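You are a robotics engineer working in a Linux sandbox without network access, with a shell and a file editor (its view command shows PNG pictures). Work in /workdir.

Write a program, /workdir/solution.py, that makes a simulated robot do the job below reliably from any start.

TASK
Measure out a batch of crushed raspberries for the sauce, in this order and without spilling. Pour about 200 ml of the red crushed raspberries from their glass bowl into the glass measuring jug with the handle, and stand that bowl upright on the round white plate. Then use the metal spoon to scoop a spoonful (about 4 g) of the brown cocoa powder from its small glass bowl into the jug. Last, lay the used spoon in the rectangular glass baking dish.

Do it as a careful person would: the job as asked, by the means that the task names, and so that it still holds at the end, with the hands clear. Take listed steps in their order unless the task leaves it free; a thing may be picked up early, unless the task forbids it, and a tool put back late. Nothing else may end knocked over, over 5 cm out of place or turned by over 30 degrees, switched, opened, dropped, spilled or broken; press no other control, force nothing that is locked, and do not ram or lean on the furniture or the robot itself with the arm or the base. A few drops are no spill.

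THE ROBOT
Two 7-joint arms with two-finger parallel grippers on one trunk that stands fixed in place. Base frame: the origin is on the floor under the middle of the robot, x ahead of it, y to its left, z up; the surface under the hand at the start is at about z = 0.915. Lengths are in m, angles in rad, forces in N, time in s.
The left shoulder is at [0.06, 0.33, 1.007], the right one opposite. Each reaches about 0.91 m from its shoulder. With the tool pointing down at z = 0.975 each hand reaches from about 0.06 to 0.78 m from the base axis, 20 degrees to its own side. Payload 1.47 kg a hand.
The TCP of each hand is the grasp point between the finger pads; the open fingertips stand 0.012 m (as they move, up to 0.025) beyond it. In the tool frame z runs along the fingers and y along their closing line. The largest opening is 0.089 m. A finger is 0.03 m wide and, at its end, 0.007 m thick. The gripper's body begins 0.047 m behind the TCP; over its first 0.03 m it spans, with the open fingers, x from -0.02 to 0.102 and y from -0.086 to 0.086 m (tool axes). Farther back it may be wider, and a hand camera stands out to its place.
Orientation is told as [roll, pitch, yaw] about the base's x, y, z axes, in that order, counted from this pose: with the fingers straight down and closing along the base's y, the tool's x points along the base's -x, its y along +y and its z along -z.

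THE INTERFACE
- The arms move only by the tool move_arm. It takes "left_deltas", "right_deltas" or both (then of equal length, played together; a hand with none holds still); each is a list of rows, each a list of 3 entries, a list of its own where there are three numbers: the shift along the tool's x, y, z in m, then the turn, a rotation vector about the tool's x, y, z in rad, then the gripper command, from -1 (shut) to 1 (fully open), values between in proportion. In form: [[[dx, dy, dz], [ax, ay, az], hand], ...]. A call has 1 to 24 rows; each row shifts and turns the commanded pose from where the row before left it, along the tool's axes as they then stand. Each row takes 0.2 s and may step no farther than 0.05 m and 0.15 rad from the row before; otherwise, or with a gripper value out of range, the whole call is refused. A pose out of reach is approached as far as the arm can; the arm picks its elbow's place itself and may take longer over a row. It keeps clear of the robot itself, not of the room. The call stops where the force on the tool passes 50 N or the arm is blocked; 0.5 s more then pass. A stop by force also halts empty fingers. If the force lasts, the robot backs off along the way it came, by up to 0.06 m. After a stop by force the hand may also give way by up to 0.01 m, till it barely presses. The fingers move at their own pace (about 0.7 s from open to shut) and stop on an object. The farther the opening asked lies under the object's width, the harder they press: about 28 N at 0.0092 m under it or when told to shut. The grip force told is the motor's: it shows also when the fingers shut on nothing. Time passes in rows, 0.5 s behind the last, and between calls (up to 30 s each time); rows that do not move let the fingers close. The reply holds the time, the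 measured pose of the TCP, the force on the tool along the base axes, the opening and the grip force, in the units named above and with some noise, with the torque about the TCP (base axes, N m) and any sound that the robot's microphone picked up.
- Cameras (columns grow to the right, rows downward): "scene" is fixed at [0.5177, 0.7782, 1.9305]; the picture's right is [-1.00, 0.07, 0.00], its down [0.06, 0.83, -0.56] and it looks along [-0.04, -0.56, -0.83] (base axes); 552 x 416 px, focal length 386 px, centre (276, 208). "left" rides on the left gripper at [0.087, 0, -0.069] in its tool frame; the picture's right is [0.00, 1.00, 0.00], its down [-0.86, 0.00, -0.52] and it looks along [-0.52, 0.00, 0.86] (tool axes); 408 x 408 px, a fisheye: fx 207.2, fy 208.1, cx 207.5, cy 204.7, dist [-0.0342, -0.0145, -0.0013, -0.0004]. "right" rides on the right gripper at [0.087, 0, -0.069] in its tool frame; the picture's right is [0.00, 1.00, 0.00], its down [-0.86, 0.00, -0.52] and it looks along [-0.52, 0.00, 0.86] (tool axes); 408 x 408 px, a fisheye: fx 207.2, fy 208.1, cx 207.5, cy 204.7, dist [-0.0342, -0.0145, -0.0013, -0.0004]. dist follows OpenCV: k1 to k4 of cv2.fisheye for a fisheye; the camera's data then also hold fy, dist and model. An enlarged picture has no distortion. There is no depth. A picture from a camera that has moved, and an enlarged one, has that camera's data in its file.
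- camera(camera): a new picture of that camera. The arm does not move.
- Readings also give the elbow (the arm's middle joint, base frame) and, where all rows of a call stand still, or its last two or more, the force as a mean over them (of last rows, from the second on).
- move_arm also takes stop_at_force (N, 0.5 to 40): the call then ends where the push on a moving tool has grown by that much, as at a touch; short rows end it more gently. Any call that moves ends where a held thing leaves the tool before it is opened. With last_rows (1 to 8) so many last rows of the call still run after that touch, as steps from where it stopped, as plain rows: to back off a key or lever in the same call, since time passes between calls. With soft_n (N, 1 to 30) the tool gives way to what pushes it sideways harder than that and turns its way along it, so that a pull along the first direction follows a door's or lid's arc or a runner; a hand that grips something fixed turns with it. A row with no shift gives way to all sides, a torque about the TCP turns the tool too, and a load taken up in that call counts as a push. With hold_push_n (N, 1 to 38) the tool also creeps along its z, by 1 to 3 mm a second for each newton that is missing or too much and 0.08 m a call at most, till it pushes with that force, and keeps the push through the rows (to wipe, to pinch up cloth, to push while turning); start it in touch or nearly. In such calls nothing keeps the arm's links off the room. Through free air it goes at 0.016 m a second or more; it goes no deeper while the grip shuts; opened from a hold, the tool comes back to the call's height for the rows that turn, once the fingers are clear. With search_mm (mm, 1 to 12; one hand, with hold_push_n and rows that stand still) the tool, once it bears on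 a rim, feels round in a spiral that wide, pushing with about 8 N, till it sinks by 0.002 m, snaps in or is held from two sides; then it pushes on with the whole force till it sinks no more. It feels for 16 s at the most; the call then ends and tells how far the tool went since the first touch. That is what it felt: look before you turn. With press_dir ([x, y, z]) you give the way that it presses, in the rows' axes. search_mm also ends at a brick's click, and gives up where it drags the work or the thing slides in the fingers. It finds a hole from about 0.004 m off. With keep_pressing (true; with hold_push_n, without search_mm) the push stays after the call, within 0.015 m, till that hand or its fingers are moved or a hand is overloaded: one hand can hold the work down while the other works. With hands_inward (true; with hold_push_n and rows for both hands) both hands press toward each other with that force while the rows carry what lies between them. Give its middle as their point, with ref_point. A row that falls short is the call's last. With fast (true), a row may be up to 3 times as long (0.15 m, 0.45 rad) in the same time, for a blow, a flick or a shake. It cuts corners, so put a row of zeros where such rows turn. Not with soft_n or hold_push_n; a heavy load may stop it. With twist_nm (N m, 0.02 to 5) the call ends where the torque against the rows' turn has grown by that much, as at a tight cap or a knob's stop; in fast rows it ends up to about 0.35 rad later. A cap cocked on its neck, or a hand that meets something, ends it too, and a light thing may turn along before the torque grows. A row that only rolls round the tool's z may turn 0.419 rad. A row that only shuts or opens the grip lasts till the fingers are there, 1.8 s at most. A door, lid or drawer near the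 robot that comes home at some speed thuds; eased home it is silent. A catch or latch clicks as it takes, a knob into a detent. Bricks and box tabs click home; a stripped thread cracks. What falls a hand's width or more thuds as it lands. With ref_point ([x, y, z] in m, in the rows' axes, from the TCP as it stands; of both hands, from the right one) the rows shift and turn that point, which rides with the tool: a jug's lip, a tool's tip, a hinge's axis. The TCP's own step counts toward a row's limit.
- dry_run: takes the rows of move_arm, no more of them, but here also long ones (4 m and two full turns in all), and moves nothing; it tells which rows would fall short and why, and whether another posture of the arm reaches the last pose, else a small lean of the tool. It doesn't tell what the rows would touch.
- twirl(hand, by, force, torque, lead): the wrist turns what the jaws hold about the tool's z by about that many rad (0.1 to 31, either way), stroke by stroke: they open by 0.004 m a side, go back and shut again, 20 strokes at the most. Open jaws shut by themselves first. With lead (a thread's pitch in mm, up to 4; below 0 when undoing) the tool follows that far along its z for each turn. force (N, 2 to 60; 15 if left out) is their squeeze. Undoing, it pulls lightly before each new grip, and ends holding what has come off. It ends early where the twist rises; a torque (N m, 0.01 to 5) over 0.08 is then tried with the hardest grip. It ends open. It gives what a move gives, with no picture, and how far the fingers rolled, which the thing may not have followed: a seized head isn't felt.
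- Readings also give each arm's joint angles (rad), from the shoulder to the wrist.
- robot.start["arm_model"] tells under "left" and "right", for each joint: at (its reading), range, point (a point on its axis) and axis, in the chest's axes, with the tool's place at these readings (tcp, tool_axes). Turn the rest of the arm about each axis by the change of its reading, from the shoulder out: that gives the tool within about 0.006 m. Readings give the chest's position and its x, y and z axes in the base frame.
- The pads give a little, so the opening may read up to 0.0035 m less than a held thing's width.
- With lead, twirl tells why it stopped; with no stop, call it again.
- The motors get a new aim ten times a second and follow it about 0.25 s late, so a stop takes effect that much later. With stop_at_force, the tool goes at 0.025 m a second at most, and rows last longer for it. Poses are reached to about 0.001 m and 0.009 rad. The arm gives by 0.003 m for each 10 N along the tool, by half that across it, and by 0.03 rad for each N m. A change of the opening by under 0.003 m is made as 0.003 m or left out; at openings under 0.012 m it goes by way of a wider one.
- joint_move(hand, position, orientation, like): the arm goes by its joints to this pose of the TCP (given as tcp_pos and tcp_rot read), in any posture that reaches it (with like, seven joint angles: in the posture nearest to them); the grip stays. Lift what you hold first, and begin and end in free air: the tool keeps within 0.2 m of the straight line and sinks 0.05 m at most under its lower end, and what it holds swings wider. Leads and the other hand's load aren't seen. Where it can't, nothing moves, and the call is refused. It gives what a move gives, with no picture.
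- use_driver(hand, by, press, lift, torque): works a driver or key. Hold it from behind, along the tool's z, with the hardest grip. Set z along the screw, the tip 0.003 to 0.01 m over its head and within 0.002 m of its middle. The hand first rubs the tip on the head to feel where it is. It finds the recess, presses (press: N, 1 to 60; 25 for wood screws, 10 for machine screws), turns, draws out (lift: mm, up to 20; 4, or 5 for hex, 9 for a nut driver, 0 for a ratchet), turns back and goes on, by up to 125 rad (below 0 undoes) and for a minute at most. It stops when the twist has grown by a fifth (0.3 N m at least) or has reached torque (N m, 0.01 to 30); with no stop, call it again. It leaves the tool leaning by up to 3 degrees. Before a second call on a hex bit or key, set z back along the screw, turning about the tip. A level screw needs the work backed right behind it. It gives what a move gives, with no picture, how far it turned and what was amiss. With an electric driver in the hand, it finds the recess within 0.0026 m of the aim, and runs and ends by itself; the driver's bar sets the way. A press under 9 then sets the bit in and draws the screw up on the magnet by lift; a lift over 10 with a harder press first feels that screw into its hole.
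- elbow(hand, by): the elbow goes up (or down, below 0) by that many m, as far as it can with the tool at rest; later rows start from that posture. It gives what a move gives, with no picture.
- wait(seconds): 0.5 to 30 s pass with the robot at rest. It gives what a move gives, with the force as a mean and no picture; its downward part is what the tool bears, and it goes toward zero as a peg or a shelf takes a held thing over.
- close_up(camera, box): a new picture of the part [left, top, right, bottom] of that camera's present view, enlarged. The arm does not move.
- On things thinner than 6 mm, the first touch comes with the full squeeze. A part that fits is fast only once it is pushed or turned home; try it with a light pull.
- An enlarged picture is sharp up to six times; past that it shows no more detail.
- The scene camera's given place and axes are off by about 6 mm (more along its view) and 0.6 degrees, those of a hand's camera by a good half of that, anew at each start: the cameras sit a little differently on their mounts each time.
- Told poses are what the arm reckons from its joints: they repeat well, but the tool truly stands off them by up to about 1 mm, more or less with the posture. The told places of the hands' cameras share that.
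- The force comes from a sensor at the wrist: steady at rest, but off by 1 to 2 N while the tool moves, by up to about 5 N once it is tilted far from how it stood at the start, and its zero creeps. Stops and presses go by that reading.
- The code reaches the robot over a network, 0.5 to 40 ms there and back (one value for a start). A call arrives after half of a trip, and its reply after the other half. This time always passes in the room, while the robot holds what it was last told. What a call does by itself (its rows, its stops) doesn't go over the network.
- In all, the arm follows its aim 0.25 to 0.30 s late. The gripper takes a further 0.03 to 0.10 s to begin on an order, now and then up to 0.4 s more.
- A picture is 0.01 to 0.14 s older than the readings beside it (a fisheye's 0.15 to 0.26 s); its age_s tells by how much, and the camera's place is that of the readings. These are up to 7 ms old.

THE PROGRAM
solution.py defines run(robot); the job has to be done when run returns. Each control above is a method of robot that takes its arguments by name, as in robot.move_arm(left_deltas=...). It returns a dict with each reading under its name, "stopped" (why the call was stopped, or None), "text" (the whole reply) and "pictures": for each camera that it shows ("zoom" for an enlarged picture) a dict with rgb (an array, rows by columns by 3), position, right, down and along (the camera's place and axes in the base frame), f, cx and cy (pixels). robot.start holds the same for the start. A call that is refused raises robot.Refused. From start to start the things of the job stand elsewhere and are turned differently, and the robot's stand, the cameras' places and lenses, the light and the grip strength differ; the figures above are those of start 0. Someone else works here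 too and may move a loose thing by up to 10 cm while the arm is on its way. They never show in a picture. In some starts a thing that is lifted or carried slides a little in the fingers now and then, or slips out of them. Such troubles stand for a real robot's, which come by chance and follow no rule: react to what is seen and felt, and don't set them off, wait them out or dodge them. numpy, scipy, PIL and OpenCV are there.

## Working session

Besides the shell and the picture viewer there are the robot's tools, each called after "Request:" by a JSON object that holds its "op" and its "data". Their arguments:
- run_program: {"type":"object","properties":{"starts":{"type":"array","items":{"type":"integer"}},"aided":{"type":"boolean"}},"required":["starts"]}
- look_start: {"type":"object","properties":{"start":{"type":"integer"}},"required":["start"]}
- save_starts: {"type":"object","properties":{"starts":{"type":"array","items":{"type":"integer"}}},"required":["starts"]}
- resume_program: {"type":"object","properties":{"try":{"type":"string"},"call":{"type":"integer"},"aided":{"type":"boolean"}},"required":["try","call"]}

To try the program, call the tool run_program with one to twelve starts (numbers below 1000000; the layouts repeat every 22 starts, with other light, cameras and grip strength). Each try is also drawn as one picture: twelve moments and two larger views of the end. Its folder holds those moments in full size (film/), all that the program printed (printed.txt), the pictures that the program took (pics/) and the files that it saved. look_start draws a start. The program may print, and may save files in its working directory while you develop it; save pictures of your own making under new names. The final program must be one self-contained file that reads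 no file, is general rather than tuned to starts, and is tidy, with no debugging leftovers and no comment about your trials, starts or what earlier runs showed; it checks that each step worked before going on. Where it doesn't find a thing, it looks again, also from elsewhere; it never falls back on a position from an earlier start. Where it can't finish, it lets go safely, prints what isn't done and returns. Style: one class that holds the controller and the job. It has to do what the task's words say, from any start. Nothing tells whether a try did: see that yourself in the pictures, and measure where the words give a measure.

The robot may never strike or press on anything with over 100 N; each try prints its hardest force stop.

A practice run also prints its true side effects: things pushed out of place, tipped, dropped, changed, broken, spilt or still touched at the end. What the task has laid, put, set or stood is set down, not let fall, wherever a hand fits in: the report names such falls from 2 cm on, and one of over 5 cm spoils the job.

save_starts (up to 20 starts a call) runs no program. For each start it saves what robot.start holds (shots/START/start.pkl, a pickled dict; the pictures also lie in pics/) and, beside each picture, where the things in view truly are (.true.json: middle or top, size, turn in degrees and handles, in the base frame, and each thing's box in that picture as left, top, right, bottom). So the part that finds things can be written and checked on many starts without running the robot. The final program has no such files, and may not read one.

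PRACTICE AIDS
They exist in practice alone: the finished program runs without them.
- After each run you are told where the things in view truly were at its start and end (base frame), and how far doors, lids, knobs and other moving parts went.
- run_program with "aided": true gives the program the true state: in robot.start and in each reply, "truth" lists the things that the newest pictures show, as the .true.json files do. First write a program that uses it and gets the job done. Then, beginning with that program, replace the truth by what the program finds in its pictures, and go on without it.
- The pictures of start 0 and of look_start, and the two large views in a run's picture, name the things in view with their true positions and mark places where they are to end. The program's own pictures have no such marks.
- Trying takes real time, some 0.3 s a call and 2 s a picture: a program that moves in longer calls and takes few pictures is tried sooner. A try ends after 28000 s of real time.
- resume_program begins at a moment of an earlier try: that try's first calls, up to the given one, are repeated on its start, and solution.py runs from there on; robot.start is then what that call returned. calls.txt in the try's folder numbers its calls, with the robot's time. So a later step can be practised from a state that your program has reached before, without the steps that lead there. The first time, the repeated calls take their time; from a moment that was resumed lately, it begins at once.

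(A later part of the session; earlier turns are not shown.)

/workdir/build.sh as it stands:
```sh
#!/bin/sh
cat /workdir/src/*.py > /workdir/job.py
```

```bash
cd /workdir && cat dev.py solution.py
```

```text
import sys,pickle,time,os
from job import *
np.set_printoptions(precision=4,suppress=True,linewidth=200)
class Dev(Cook):
    def __init__(s,robot):
        if 'arm_model' not in robot.start: robot.start['arm_model']=pickle.load(open('/workdir/shots/0/start.pkl','rb'))['arm_model']
        if not set(CAMERAS)<=set(robot.start.get('pictures') or {}): robot.start['pictures']={c:robot.camera(camera=c)['pictures'][c] for c in CAMERAS}
        super().__init__(robot); s.log=[]; s.tr={}; s.note(robot.start)
    keep=staticmethod(lambda tag: True)
    def note(s,r):
        for t in r.get('truth',[]) or []: s.tr[t['name']]=t
    def call(s,c,**a):
        try: r=super().call(c,**a)
        except s.robot.Refused as e: print('REFUSED',c,e); raise
        s.note(r)
        if r.get('stopped'): s.debug('   STOP',c,r['stopped'][:130])
        for k,p in (r.get('pictures') or {}).items() if s.keep(getattr(s,'tag','')) else ():
            s.log.append(dict(tag=getattr(s,'tag',''),cam=a.get('camera'),kind=k,pic=p,truth=dict(s.tr),state={k:v for k,v in s.now.items() if k not in('pictures','text','truth','arm_model')}))
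        return r
    def truth(s,n):
        for k,t in s.tr.items():
            if n in k: return t
    def know(s):
        for k,n in dict(bowl='empty glass',jug='jug',cocoa='cocoa',plate='plate',dish='dish',spoon='spoon').items():
            t=s.truth(n if n!='dish' else 'baking dish')
            if t is None: continue
            c=np.array(t['centre']); c[2]=t['foot_top_z'][0]; a=np.radians(t['yaw'])
            if k=='jug': c=c+heading(a)*0.027
            s.things[k]=pose(c,turn(UP,a))
    def say(s,h,tag=''):
        l=s.now; T=s.tool(h); A=s.aim[h]
        print(f"{tag} t={l['clock']} {h} p={T[:3,3]} err={((T-A)[:3,3]*1000).round(1)} F={l[h+'_force']} mF={l.get(h+'_mean force')} T={l[h+'_torque']} w={l[h+'_gripper_width']} gf={l[h+'_gripper_force']} q={l[h+'_joint angles']}")
    def cam(s,c,tag=''):
        s.tag=tag; return s.call('camera',camera=c)['pictures'][c]
    def camdata(s,c):
        if c=='scene':
            if not hasattr(s,'scene_'): s.scene_=(s.robot.start.get('pictures') or {}).get('scene') or s.cam('scene')
            return s.scene_
        T=s.tool(c); A=T[:3,:3]@LENS_AXES
        return dict(position=moved(T,LENS),right=A[:,0],down=A[:,1],along=A[:,2],f=207.2,fy=208.1,cx=207.5,cy=204.7,dist=[-0.0342,-0.0145,-0.0013,-0.0004],model='fisheye')
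    def zoom(s,c,P,rad,tag=''):
        s.tag=tag
        cd=s.camdata(c); P=np.array(P,float); u=project(cd,P); k=cd['f']*rad/np.linalg.norm(P-cd['position'])
        W,H=(552,416) if c=='scene' else (408,408)
        box=[int(max(0,u[0]-k)),int(max(0,u[1]-k)),int(min(W,u[0]+k)),int(min(H,u[1]+k))]
        return s.call('close_up',camera=c,box=box)['pictures']['zoom']
    def debug(s,*a): print(f"[{s.now['clock']:.0f}]",*a,file=open('debug.txt','a'))
    def true(s,k):
        t=s.tr.get(dict(bowl='empty glass bowl',jug='glass measuring jug',cocoa='small bowl of cocoa',plate='side plate',dish='glass baking dish',spoon='spoon').get(k))
        if k=='lamp' and s.tr: return s.lamp_truth()
        if t is None: return None
        c=np.array(t['centre']); a=np.radians(t['yaw'])
        if k!='spoon': c[2]=t['foot_top_z'][0]
        if k=='jug': c=c+heading(a)*0.027
        return pose(c,turn(UP,a))
    def err(s,k,T=None):
        t=s.true(k); T=s.things[k] if T is None else T
        if t is None: return ''
        dy=np.degrees(wrap(bearing(T[:3,0])-bearing(t[:3,0])))
        return f"{k}:{((T-t)[:3,3]*1000).round().astype(int).tolist()}"+(f"y{(dy+90)%180-90 if k=='dish' else dy:.0f}" if k in('jug','dish','spoon','lamp') else '')
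    def true3(s,k):
        t=s.tr.get(dict(bowl='empty glass bowl',spoon='spoon')[k])
        if t is None: return ''
        T=s.in_hand(); c=moved(T,[0,0,0.0395 if k=='bowl' else 0])
        return f"err={((c-t['centre'])*1000).round(1)} tilt est {np.degrees(np.arccos(np.clip(T[2,2],-1,1))):.1f} true {t['tilt']}"
    def examine(s,name,guess,half):
        s.tag='ex_'+name; r=super().examine(name,guess,half)
        s.debug('  examine',name,half,round(float(r[0]),2),s.err(name,r[1]),'shift',(length((r[1]-guess)[:3,3])*1000).round()); return r
    def look_in_hand(s):
        s.tag='ih_'+s.held; g=s.grip; super().look_in_hand(); c=g@np.linalg.inv(s.grip)
        s.debug('  in hand',s.held,s.true3(s.held),'turned',np.degrees(turn_vector(c[:3,:3])).round(1),'w',s.now[s.hand+'_gripper_width'])
    def contents(s,n):
        s.tag='L'+n; r=super().contents(n); s.debug('  contents',n,np.round(r),'kept',np.round(s.kept)); return r
    def recover(s): s.debug('RECOVER',s.why); super().recover()
    def persist(s,step):
        def f():
            try: return step()
            except Exception as e: s.why=repr(e); s.debug('TROUBLE',s.why); raise
        s.debug('STEP',step.__name__); r=super().persist(f)
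        if step.__name__=='pour' and s.fills: s.debug('  poured',round(s.fill()-s.kept),'fill',round(s.fill()),'kept',round(s.kept))
        if step.__name__=='survey': s.debug(*[s.err(k) for k in s.things])
        return r
    def look_round(s): s.tag='round'; super().look_round()
    def pick_up(s,name,hand,grip,thing,posture):
        s.debug('pick',name,hand,'tool z',(grip[:3,2]).round(2),'x',grip[:3,0].round(2),'yaw',np.degrees(bearing(thing[:3,0])).round()); super().pick_up(name,hand,grip,thing,posture)
        s.debug('  picked',s.held,s.now[hand+'_gripper_width'],s.now[hand+'_gripper_force'],s.held and s.true3(name))
    def put_down(s,way):
        n=s.held; s.debug('put',n,way[-1][:3,3],np.degrees(bearing(way[-1][:3,0])).round()); super().put_down(way); s.debug('  put done',s.err(n))
    def takers(s,*a):
        t=time.process_time(); r=super().takers(*a); s.debug('takers',[(round(float(c),1),h,g[:3,2].round(2).tolist(),len(st)) for c,h,g,st in r],f'{time.process_time()-t:.1f}s'); return r
    def bring(s,target,*a):
        s.debug('bring',target); r=super().bring(target,*a); s.debug('  way',r); return r
    def free_spots(s,r):
        o=super().free_spots(r); s.debug('  spots',len(o),o[:4].round(3).tolist()); return o
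    def travel(s,hand,goal):
        r=super().travel(hand,goal)
        if not r or np.abs(s.joints(hand)-goal).max()>0.7: s.debug('  travel',hand,r,(s.joints(hand)-goal).round(2))
        return r
    def save(s): pickle.dump(s.log,open('log.pkl','wb'))
    def reach(self, hand, goals, preference=0.0):
        """Go to the best of these tool poses; gives its index, or None."""
        goals = np.reshape(goals, (-1, 4, 4))
        q, miss = self.postures(hand, goals)
        merit = self.merit(hand, q, miss)
        score = np.minimum(merit, 0.04) + preference - 0.002 * np.abs(q - self.joints(hand)).max(1)
        for i in np.argsort(-np.where(merit > 0.005, score, -1))[:3]:
            if merit[i] > 0.005 and self.travel(hand, q[i]):
                return i
        return None

    def eye(s,h,eye,target):
        a=unit(np.array(target)-eye); G=[]
        d0=unit(np.cross(a,np.cross(a,UP+[1e-3,0,0])))
        for r in np.arange(0,6.28,0.3927):
            d=turn(a,r)@d0; R=Rotation.from_matrix(np.c_[np.cross(d,a),d,a]@LENS_AXES.T).as_matrix()
            G.append(pose(np.array(eye)-R@LENS,R))
        i=s.reach(h,np.array(G),0.01*np.cos(np.arange(0,6.28,0.3927)))
        if i is None: print('NO VIEW',h,eye)
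        return i
def go(robot,job):
    d=Dev(robot)
    try: job(d)
    except RuntimeError as e: print('FAIL',e); d.debug('FAIL',e)
    finally: d.save()
class Fake:
    Refused=RuntimeError
    def __init__(s,n):
        import json
        s.start=pickle.load(open(f'/workdir/shots/{n}/start.pkl','rb'))
        s.start['truth']=[t for c in ('left','right','scene') for t in json.load(open(f'/workdir/shots/{n}/pics/000_{c}.true.json'))['things']]
def spoon_str(t):
    c=np.array(t['centre']); h=np.array(t['handles'][0]); ft=t['foot_top_z']
    return f"c={c} yaw={t['yaw']} tilt={t['tilt']} pitch~{np.degrees(np.arcsin(np.clip((h[2]+0.001-c[2])/0.0265,-1,1))):.0f} ext={ft[1]-ft[0]:.3f}"
TIP=np.array([0.095,0,0.003])
def spoon_pose(tip,u,P,roll=0):
    R=turn(UP,bearing(u))@turn([0,1,0],np.radians(P))@turn([1,0,0],np.radians(roll))
    return pose(np.array(tip)-R@TIP,R)
def grab_spoon(d,h,lean=30,back=0.022):
    t=d.truth('spoon'); S=np.array(t['centre']); u=heading(np.radians(t['yaw']))
    lean=np.radians(lean); z=-UP*np.cos(lean)+u*np.sin(lean); R=tool_axes(z,np.cross(-UP,u))
    d.set_fingers(h,0.025)
    G=S-u*back-u*0.025*np.sin(lean); G[2]=0.947
    print('reach',d.reach(h,pose(G+UP*0.06,R)))
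    d.follow(h,[pose(G+UP*0.02,R),pose(G,R)],speed=0.08); d.follow(h,[pose(G-UP*0.012,R)],speed=0.01,stop_at_force=3)
    d.set_fingers(h,0); d.say(h,'gripped')
    grip=np.linalg.inv(d.tool(h))@pose(S,turn(UP,bearing(u)))
    d.follow(h,[d.shifted(h,UP*0.12)],speed=0.06); print('lift',spoon_str(d.truth('spoon')))
    return grip
_know=Dev.know
def know(s):
    _know(s)
    s.things['spoon'][2,3]+=0.009
    s.things['lamp']=s.lamp_truth()
Dev.know=know

CLOTH=[(.831,-.141),(.875,-.295),(.72,-.235),(.78,-.19),(.727,-.04),(.826,-.336),(.86,-.285),(.829,-.28),(.87,-.285),(.875,-.285),(.492,-.806),(.87,-.29),(.827,-.241),(.85,-.245),(.86,-.242),(.78,-.19),(.87,-.185),(.82,-.335),(.83,-.235),(.86,-.258),(.865,-.29),(.819,-.296)]
JUGS={}
def layout_of(s):
    import json
    if not JUGS:
        for n in range(22):
            JUGS[n]=[t['centre'] for t in json.load(open(f'/workdir/shots/{n}/pics/000_scene.true.json'))['things'] if t['name'] in('side plate','spoon')]
    me=np.array([s.truth('side plate')['centre'],s.truth('spoon')['centre']])
    return min(JUGS,key=lambda n:length(np.array(JUGS[n])-me).min())
def lamp_truth(s):
    n=layout_of(s); R=turn(UP,np.radians(-45 if n==10 else 0))
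    return pose(np.r_[CLOTH[n],0.915]+R@[-0.027,-0.2435,0],R)
Dev.lamp_truth=lamp_truth
PARK=np.array([-1.31, -0.39, 0, 1.9, 1.25, 2.19, -1.7])
def fake(n):
    d=Dev(Fake(n)); d.know()
    for h in HANDS: d.now[h+'_joint angles']=PARK; d.opening[h]=0.0; d.aim[h]=d.forward(h,PARK)[0][0]
    return d
def true_spoon(d):
    t=d.truth('spoon'); return pose(t['centre'],turn(UP,np.radians(t['yaw'])))
def pick(d,h,lean):
    S=true_spoon(d); g=d.spoon_grip(lean); r=d.chain(h,g,SPOON_BALLS,[d.picking(S)])
    d.set_fingers(h,0.025); assert d.travel(h,r[1])
    S=true_spoon(d)
    d.follow(h,[pose(UP*0.07)@S@g,pose(UP*0.006)@S@g],speed=0.08); d.follow(h,[pose(-UP*0.006)@S@g],speed=0.01,stop_at_force=3)
    d.set_fingers(h,0); g2=np.linalg.inv(S)@d.tool(h); print('gripped',d.now[h+'_gripper_width'],d.now[h+'_gripper_force'],(g2-g)[:3,3])
    d.follow(h,[d.shifted(h,UP*0.08)],speed=0.06); print('lift',spoon_str(d.truth('spoon')))
    d.load[h]=d.carried(SPOON_BALLS,g2)
    return g2
import sys; sys.path.insert(0,'/workdir')
from dev import *
def run(robot): go(robot,job)
def job(d):
    for step in (d.survey,d.pour,d.stand_bowl):
        r=d.persist(step)
        if r: print('FAIL',r); return
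```

```bash
cd /workdir && cat src/a2_shapes.py && ./build.sh && python -c "import job" && ls runs | tail -5
```

```text
def strokes(*lines, step=0.005):
    """Short straight pieces (pieces x 2 x 3) along lines that are given by their corners."""
    pieces = []
    for corners in map(np.array, lines):
        run = np.r_[0, np.cumsum(length(np.diff(corners, axis=0)))]
        marks = np.linspace(0, run[-1], 1 + max(1, round(run[-1] / step)))
        points = np.stack([np.interp(marks, run, column) for column in corners.T], 1)
        pieces.append(np.stack([points[:-1], points[1:]], 1))
    return np.concatenate(pieces)


def ring(radius, height, first=0, last=360):
    return radius * heading(np.radians(np.linspace(first, last, 91))) + height * UP


def mirrored(*lines):
    return [np.array(line) * [1, side, 1] for line in lines for side in (1, -1)]


# The edges by which each thing is known, in its own frame.
DISH_EDGE = np.array([[0, 0.117, 0.05], [0.138, 0.117, 0.05], [0.155, 0.110, 0.05], [0.166, 0.096, 0.05],
                      [0.172, 0.080, 0.05], [0.189, 0.063, 0.05], [0.192, 0.052, 0.05], [0.192, 0, 0.05]])
SPOON_EDGE = np.array([[-94, 0, -7], [-92, 4.5, -7], [-85, 6, -7], [-60, 5.5, -5], [-20, 4.3, 1], [20, 3.2, 7],
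                       [30, 3.5, 6], [34, 7, 4], [39, 13, 4], [48, 17.5, 4], [60, 19.3, 4], [72, 18, 4], [83, 14, 4],
                       [91, 8, 4], [95, 0, 4]]) / 1000
OUTLINES = {
    "bowl": strokes(ring(0.0875, 0.078)),
    "cocoa": strokes(ring(0.0483, 0.05), step=0.004),
    "plate": strokes(ring(0.0995, 0.019)),
    "jug": strokes(ring(0.0765, 0.113, 45, 315), *mirrored(
        [[0.054, 0.054, 0.113], [0.069, 0.035, 0.113], [0.086, 0.012, 0.113], [0.0885, 0, 0.113]],
        [[-0.08, 0.006, 0.103], [-0.114, 0.006, 0.103], [-0.124, 0.006, 0.09], [-0.12, 0.006, 0.045]])),
    "dish": strokes(*mirrored(DISH_EDGE, DISH_EDGE * [-1, 1, 1], [[0.168, 0, 0.05], [0.168, 0.07, 0.05]],
                              [[-0.168, 0, 0.05], [-0.168, 0.07, 0.05]]), step=0.008),
    "spoon": strokes(*mirrored(SPOON_EDGE), step=0.004),
    "lamp": strokes(ring(0.07, 0.012), [[0, 0, 0.03], [0, 0, 0.39], [-0.015, 0.009, 0.425], [-0.07, 0.04, 0.447]],
                    [[-0.049, 0.06, 0.449], [-0.102, 0.043, 0.45], [-0.12, 0.10, 0.402], [-0.068, 0.116, 0.40],
                     [-0.049, 0.06, 0.449]], step=0.008)}
# Lines in or round each thing, with weights for a ground map's layers: the last two are roughness and colour.
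GROUND = {"plate": [(strokes(ring(0.03, 0), ring(0.07, 0)), [0, 0, -1, -1])],
          "lamp": [(strokes(ring(0.045, 0)), [0, 0, -0.5, -1])],
          "dish": [(strokes(*mirrored([[-0.12, 0.02, 0], [0.12, 0.02, 0]], [[-0.12, 0.07, 0], [0.12, 0.07, 0]])), [0, 0, -1, -1]),
                   (OUTLINES["dish"], [0, 0, 0, -0.5])],
          "spoon": [(strokes(*mirrored([[-0.125, 0, 0], [-0.108, 0, 0], [-0.1, 0.022, 0], [0.015, 0.022, 0],
                                        [0.05, 0.036, 0], [0.09, 0.032, 0], [0.11, 0, 0], [0.125, 0, 0]])), [0, 0, -2, -2]),
                    (strokes(*mirrored([[0.04, 0.006, 0], [0.06, 0.014, 0], [0.085, 0.008, 0]], [[0.045, 0.002, 0], [0.08, 0.004, 0]]),
                             step=0.003), [0, 0, 1.8, -1])]}
# Long things must show both their parts, so that a mere straight edge does not pass for them.
PARTS = {"spoon": lambda x: x > 0.03, "dish": lambda x: np.abs(x) > 0.138}
# The height at which each thing's outline is sought, and at which turns (degrees).
SEARCH = {"bowl": (0.078, [0]), "cocoa": (0.05, [0]), "plate": (0.019, [0]), "jug": (0.113, range(0, 360, 15)),
          "lamp": (0.012, [0]), "dish": (0.05, range(0, 180, 4)), "spoon": (0.002, range(0, 360, 6))}
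MAP_STEP = 0.003
# The score from which a thing counts as seen.
SURE = 0.9
# Colour, height and radius of what lies in the bowls.
CONTENTS = {"bowl": ("red", 0.028, 0.045), "cocoa": ("brown", 0.026, 0.03)}
# The edges of the fully open fingers as their own camera sees them, in the tool frame.
FINGER_EDGES = strokes(*mirrored([[-0.015, 0.0445, -0.026], [-0.015, 0.0445, 0.0105], [0.015, 0.0445, 0.0105],
                                  [0.015, 0.0515, 0.0105], [0.015, 0.0535, -0.006]]), step=0.002)


def placed(frame, outline):
    return outline @ frame[:3, :3].T + frame[:3, 3]


def nudge(change):
    """The small transform of a shift and a rotation vector."""
    return pose(change[:3], Rotation.from_rotvec(change[3:]).as_matrix())


def camera_pose(picture):
    return pose(picture["position"], np.transpose([picture["right"], picture["down"], picture["along"]]))


def sample(image, pixels):
    """The picture's values at these pixels, zero outside it."""
    flat = np.clip(np.reshape(pixels, (len(pixels), -1, 2)), -9, 9999).astype(np.float32) - 0.5
    return cv2.remap(image, flat, None, cv2.INTER_LINEAR).reshape(pixels.shape[:-1] + image.shape[2:])


def smooth(image, pixels):
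    return cv2.GaussianBlur(image, (0, 0), pixels)


def grain(picture):
    """Edge directions as vectors at the doubled angle; faint edges count nearly as much as strong ones."""
    if "grain" not in picture:
        light = smooth(np.log(picture["rgb"].astype(np.float32) + 30), 0.7)
        x, y = (cv2.Sobel(light, cv2.CV_32F, *order, scale=1 / 8) for order in ((1, 0), (0, 1)))
        power = (x * x + y * y).mean(2)
        floor = 4 * np.quantile(smooth(power, 1)[picture["rgb"].max(2) > 25], 0.3) + 1e-6
        vectors = smooth(np.dstack([(x * x - y * y).mean(2), (2 * x * y).mean(2)]), 0.9)
        picture["grain"] = vectors / (smooth(power, 2.5) + 0.5 * smooth(power, 0.9) + floor)[..., None] * 1.5
        picture["grain"][hidden(picture)] = 0
    return picture["grain"]


def hidden(picture):
    """Where the picture may show no more than the robot and what it holds."""
    if "hidden" not in picture:
        rows, columns = picture["rgb"].shape[:2]
        x, y = np.meshgrid(*[np.linspace(0, size, size // 3) for size in (columns, rows)])
        ray = rays(picture, np.dstack([x, y]))
        balls = np.concatenate([picture.get(key, np.zeros((0, 4))) for key in ("arms", "load")])
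        offset = balls[:, :3] - picture["position"]
        mask = (ray @ offset.T > np.sqrt(np.maximum(length(offset) ** 2 - balls[:, 3] ** 2, 0))).any(2)
        if picture.get("opening") is not None:
            ray = ray @ camera_pose(picture)[:3, :3] @ LENS_AXES.T
            side, ahead = np.moveaxis(LENS[1:] + ray[..., 1:] * ((LENS[0] - 0.015) / np.maximum(-ray[..., :1], 1e-3)), 2, 0)
            out = np.abs(side) - picture["opening"] / 2
            mask |= (ahead < -0.035) | ((ahead < 0.031) & (out > -0.01) & (out < 0.014 + 0.3 * (0.025 - ahead)))
        picture["hidden"] = cv2.resize(mask.astype(np.float32), (columns, rows)) > 0.5
    return picture["hidden"]


def doubled(normals):
    x, y = np.moveaxis(normals, -1, 0)
    return np.stack([x * x - y * y, 2 * x * y], -1)


def crossing(picture, outline):
    """The middle of each piece in the picture, and its normal there."""
    ends = project(picture, outline)
    return ends.mean(-2), unit(ends[..., 1, ::-1] - ends[..., 0, ::-1]) * [1, -1]


def edges(picture, pixels, normals):
    """How well the picture's edges at these pixels agree with the normals."""
    return np.sum(sample(grain(picture), pixels) * doubled(normals), -1)


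def fit(pictures, shape, spread, blur=0.0018, response=edges):
    """The change, within some spreads of zero, at which shape(change) lies best on the pictures' edges.

    Gives that change and the mean response along the shape for each picture.
    """
    random, spread = np.random.default_rng(0), np.array(spread, float)
    best = np.zeros(len(spread))
    for share in (1, 0.25):
        outlines = np.array([shape((best + 0.01 * step) * spread) for step in np.eye(len(best) + 1)[:, 1:]])
        profiles = []
        for picture in pictures:
            middles, normals = crossing(picture, outlines)
            slopes = 100 * np.sum((middles[1:] - middles[0]) * normals[0], -1)
            scale = picture["f"] / length(outlines[0].mean((0, 1)) - picture["position"])
            least = max(blur * scale, picture.get("doubt", 0) * picture["f"], 0.5)
            reach = min(3 * share * np.quantile(length(slopes.T), 0.8) + 3 * least, 250)
            offsets = np.linspace(-reach, reach, 161)
            table = response(picture, middles[0, :, None] + offsets[:, None] * normals[0, :, None], normals[0, :, None])
            profiles.append((table, slopes * 80 / reach, least * 80 / reach))

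        def merits(trials, width):
            out = []
            for table, slopes, least in profiles:
                soft = ndimage.gaussian_filter1d(table, max(least, 0.25 * np.median(length(slopes.T * width))))
                at = np.clip(80 + trials @ slopes, 0, 159.99)
                rows, low = np.arange(len(table)), at.astype(int)
                out.append((soft[rows, low] * (low + 1 - at) + soft[rows, low + 1] * (at - low)).mean(1))
            return np.array(out)

        step, width = np.zeros(len(best)), share * np.eye(len(best))
        for count in (1500, 500, 400, 300, 300, 300):
            trials = step + random.normal(size=(count, len(best))) @ width.T
            merit = merits(trials, np.sqrt(np.sum(width ** 2, 1)) / 2).sum(0) - 0.004 * np.sum((best + trials) ** 2, 1)
            elite = trials[np.argsort(-merit)[:20]]
            step = elite[:6].mean(0)
            width = np.linalg.cholesky(np.atleast_2d(np.cov(elite.T)) + 0.08 * width @ width.T)
        best = best + step
    return best * spread, merits(step[None], 0)[:, 0]


def tint(picture, colour):
    """Per pixel, from 0 to 1: how surely it shows raspberries ("red") or cocoa ("brown")."""
    if colour not in picture:
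        red, green, blue = np.moveaxis(smooth(picture["rgb"].astype(np.float32), 0.6), 2, 0)
        warm = np.clip(((red - np.minimum(green, blue)) / (red + 20) - 0.17) / 0.2, 0, 1)
        yellow = (green - blue) / np.maximum(red - blue, 1)
        picture["red"] = warm * np.clip((0.2 - yellow) / 0.1, 0, 1)
        picture["brown"] = warm ** 2 * np.clip((0.25 - np.abs(yellow - 0.45)) / 0.08, 0, 1)
    return picture[colour]


def level_grid(centre, count, step, height):
    x, y = np.meshgrid(*[np.arange(-count, count + 1) * step] * 2)
    return np.dstack([centre[0] + x, centre[1] + y, np.full_like(x, height)])


def clutter(picture):
    """Two values per pixel, from 0 to 1: how rough or dark it is beside the plain counter, and how colourful."""
    if "clutter" not in picture:
        rgb = smooth(picture["rgb"].astype(np.float32), 0.7)
        pale = np.median(rgb[rgb.mean(2) >= np.quantile(rgb.mean(2), 0.75)], 0)
        shade = np.log((rgb + 10) / (pale + 10))
        light = shade.mean(2)
        rough = np.maximum((-light - 0.5) / 0.3, (np.hypot(*np.gradient(light)) - 0.02) / 0.05)
        colourful = cv2.dilate((np.ptp(shade, axis=2) - 0.25) / 0.2, np.ones((3, 3)))
        picture["clutter"] = np.clip(np.dstack([rough, colourful]), 0, 1) * ~hidden(picture)[..., None]
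    return picture["clutter"]


def ground_map(picture, centre, count, height):
    """The picture's edge directions and its clutter, laid onto a level plane."""
    pixels = project(picture, level_grid(centre, count, MAP_STEP, height)).astype(np.float32)
    seen = sample(grain(picture), pixels)
    angle = np.arctan2(seen[..., 1], seen[..., 0]) / 2
    normal = np.dstack([np.cos(angle), np.sin(angle)])
    turned = np.dstack([np.sum(np.gradient(pixels, axis=axis) * normal, 2) for axis in (1, 0)])
    directions = doubled(unit(turned)) * np.minimum(length(seen), 1.2)[..., None]
    return np.dstack([directions, sample(clutter(picture), pixels)]).astype(np.float32)


def stencils(name, yaw, size):
    """What a ground map shows of a thing at its origin, turned by the yaw: one pattern for each of its parts."""
    out = np.zeros((1 + (name in PARTS), size, size, 4), np.float32)
    outline = OUTLINES[name][np.abs(OUTLINES[name][..., 2] - SEARCH[name][0]).max(1) < 0.011]
    for pieces, weights in [(outline, None)] + GROUND.get(name, []):
        part = PARTS.get(name, np.zeros_like)(pieces[:, 0, 0]).astype(int)
        pieces = placed(spun(UP, yaw), pieces)[..., :2]
        if weights is None:
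            weights = np.c_[-doubled(unit(pieces[:, 1] - pieces[:, 0])), np.zeros((len(part), 2))]
        column, row = np.round(pieces.mean(1) / MAP_STEP).astype(int).T
        np.add.at(out, (part, row, column), weights / np.bincount(part)[part, None])
    return out


def search(name, pictures, centre, half, bonus=None, most=1):
    """Scores and poses of a thing that stands at the centre's level and within half of it, best first."""
    height, yaws = SEARCH[name]
    rim, count = int((length(OUTLINES[name][..., :2]).max() + 0.035) / MAP_STEP), int(half / MAP_STEP)
    size = (fft.next_fast_len(2 * (count + rim) + 1, real=True),) * 2
    maps = [fft.rfft2(ground_map(picture, centre, count + rim, centre[2] + height), size, (0, 1)) for picture in pictures]
    places = level_grid(centre, count, MAP_STEP, centre[2])
    best, best_yaw = np.zeros((2,) + places.shape[:2])
    for yaw in np.radians(yaws):
        total, patterns = 0, fft.rfft2(stencils(name, yaw, size[0]), axes=(1, 2)).conj()
        for picture, seen in zip(pictures, maps):
            parts = fft.irfft2(np.einsum("ijk,pijk->pij", seen, patterns), size)
            parts[1:] -= 0.9 * (name == "spoon")
            parts = np.clip(parts[:, rim:rim + len(best), rim:rim + len(best)], 0, 1.2)
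            match = parts.prod(0) ** (1.5 / len(parts))
            slack = 1 + 2 * int(picture["doubt"] * length(picture["position"] - centre) / MAP_STEP + 0.8)
            total = total + smooth(cv2.dilate(match, np.ones((slack, slack))), 0.2 * slack)
        best_yaw[total > best] = yaw
        best = np.maximum(best, total)
    if name in CONTENTS:
        colour, level, radius = CONTENTS[name]
        shown = [sample(tint(picture, colour), project(picture, places + level * UP)) for picture in pictures]
        best *= 0.1 + smooth(np.max(shown, 0), 0.6 * radius / MAP_STEP)
    if bonus:
        best *= bonus(places)
    found = []
    for _ in range(most):
        at = np.unravel_index(best.argmax(), best.shape)
        found.append((best[at], pose(places[at], turn(UP, best_yaw[at]))))
        best[length(places - places[at]) < 0.05] = -1
    return found


028_start203
028_start204
028_start205
028_start206
029_start206
```

Request:
{"op": "run_program", "data": {"starts": [198,203,209], "aided": true}}

```text
start 198: the program ran to its end; ended at 258 s after 255 calls; force stops 0; side effects: none; picture: runs/030_start198/film.png
truly, at the start (base frame, m): empty glass bowl middle [0.483, 0.183, 0.955], turned 89.0 degrees; glass measuring jug middle [0.384, -0.058, 0.972], turned 85.0 degrees; side plate middle [0.758, 0.149, 0.925], turned 93.0 degrees; spoon middle [0.477, -0.284, 0.924], turned -81.0 degrees; small bowl of cocoa middle [0.631, -0.032, 0.94], turned -6.0 degrees; glass baking dish middle [0.478, 0.482, 0.941], turned -4.0 degrees
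truly, at the end (base frame, m): empty glass bowl middle [0.757, 0.151, 0.961], turned 136.0 degrees; glass measuring jug middle [0.384, -0.058, 0.972], turned 85.0 degrees; side plate middle [0.758, 0.149, 0.925], turned 93.0 degrees; spoon middle [0.477, -0.284, 0.924], turned -81.0 degrees; small bowl of cocoa middle [0.631, -0.032, 0.94], turned -6.0 degrees; glass baking dish middle [0.478, 0.482, 0.941], turned -4.0 degrees
truly, parts that move: baking drawer slides from 0 (shut) to 390 (open) mm: 0 at the start, 0 to 0 on the way, 0 at the end; bowl drawer slides from 0 (shut) to 390 (open) mm: 0 at the start, 0 to 0 on the way, 0 at the end; work lamp button slides from 0 (shut) to 2 (open) mm: -0 at the start, -0 to -0 on the way, -0 at the end

start 203: the program ran to its end; ended at 305 s after 282 calls; force stops 0; side effects: none; picture: runs/030_start203/film.png
truly, at the start (base frame, m): empty glass bowl middle [0.45, 0.019, 0.955], turned 7.0 degrees; glass measuring jug middle [0.534, -0.229, 0.972], turned -10.0 degrees; side plate middle [0.856, -0.019, 0.925], turned 54.0 degrees; spoon middle [0.441, -0.442, 0.924], turned -125.0 degrees; small bowl of cocoa middle [0.647, -0.392, 0.94], turned 9.0 degrees; glass baking dish middle [0.54, 0.294, 0.941], turned -2.0 degrees
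truly, at the end (base frame, m): empty glass bowl middle [0.843, -0.022, 0.961], turned 159.0 degrees; glass measuring jug middle [0.534, -0.229, 0.972], turned -10.0 degrees; side plate middle [0.856, -0.019, 0.925], turned 54.0 degrees; spoon middle [0.441, -0.442, 0.924], turned -125.0 degrees; small bowl of cocoa middle [0.647, -0.392, 0.94], turned 9.0 degrees; glass baking dish middle [0.54, 0.294, 0.941], turned -2.0 degrees
truly, parts that move: bowl drawer slides from 0 (shut) to 390 (open) mm: 0 at the start, 0 to 0 on the way, 0 at the end

start 209: the program ran to its end; ended at 235 s after 217 calls; force stops 0; side effects: none; picture: runs/030_start209/film.png
truly, at the start (base frame, m): empty glass bowl middle [0.582, 0.059, 0.955], turned -106.0 degrees; glass measuring jug middle [0.53, -0.177, 0.972], turned 90.0 degrees; side plate middle [0.905, -0.021, 0.925], turned 143.0 degrees; spoon middle [0.591, -0.357, 0.924], turned 173.0 degrees; small bowl of cocoa middle [0.689, -0.204, 0.94], turned -73.0 degrees; glass baking dish middle [0.588, 0.409, 0.941], turned 97.0 degrees
truly, at the end (base frame, m): empty glass bowl middle [0.898, -0.024, 0.961], turned -91.0 degrees; glass measuring jug middle [0.53, -0.177, 0.972], turned 90.0 degrees; side plate middle [0.905, -0.021, 0.925], turned 143.0 degrees; spoon middle [0.591, -0.357, 0.924], turned 173.0 degrees; small bowl of cocoa middle [0.689, -0.204, 0.94], turned -73.0 degrees; glass baking dish middle [0.588, 0.409, 0.941], turned 97.0 degrees
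truly, parts that move: baking drawer slides from 0 (shut) to 390 (open) mm: 0 at the start, 0 to 0 on the way, 0 at the end; work lamp button slides from 0 (shut) to 2 (open) mm: -0 at the start, -0 to -0 on the way, -0 at the end; bowl drawer slides from 0 (shut) to 390 (open) mm: 0 at the start, 0 to 0 on the way, 0 at the end
```

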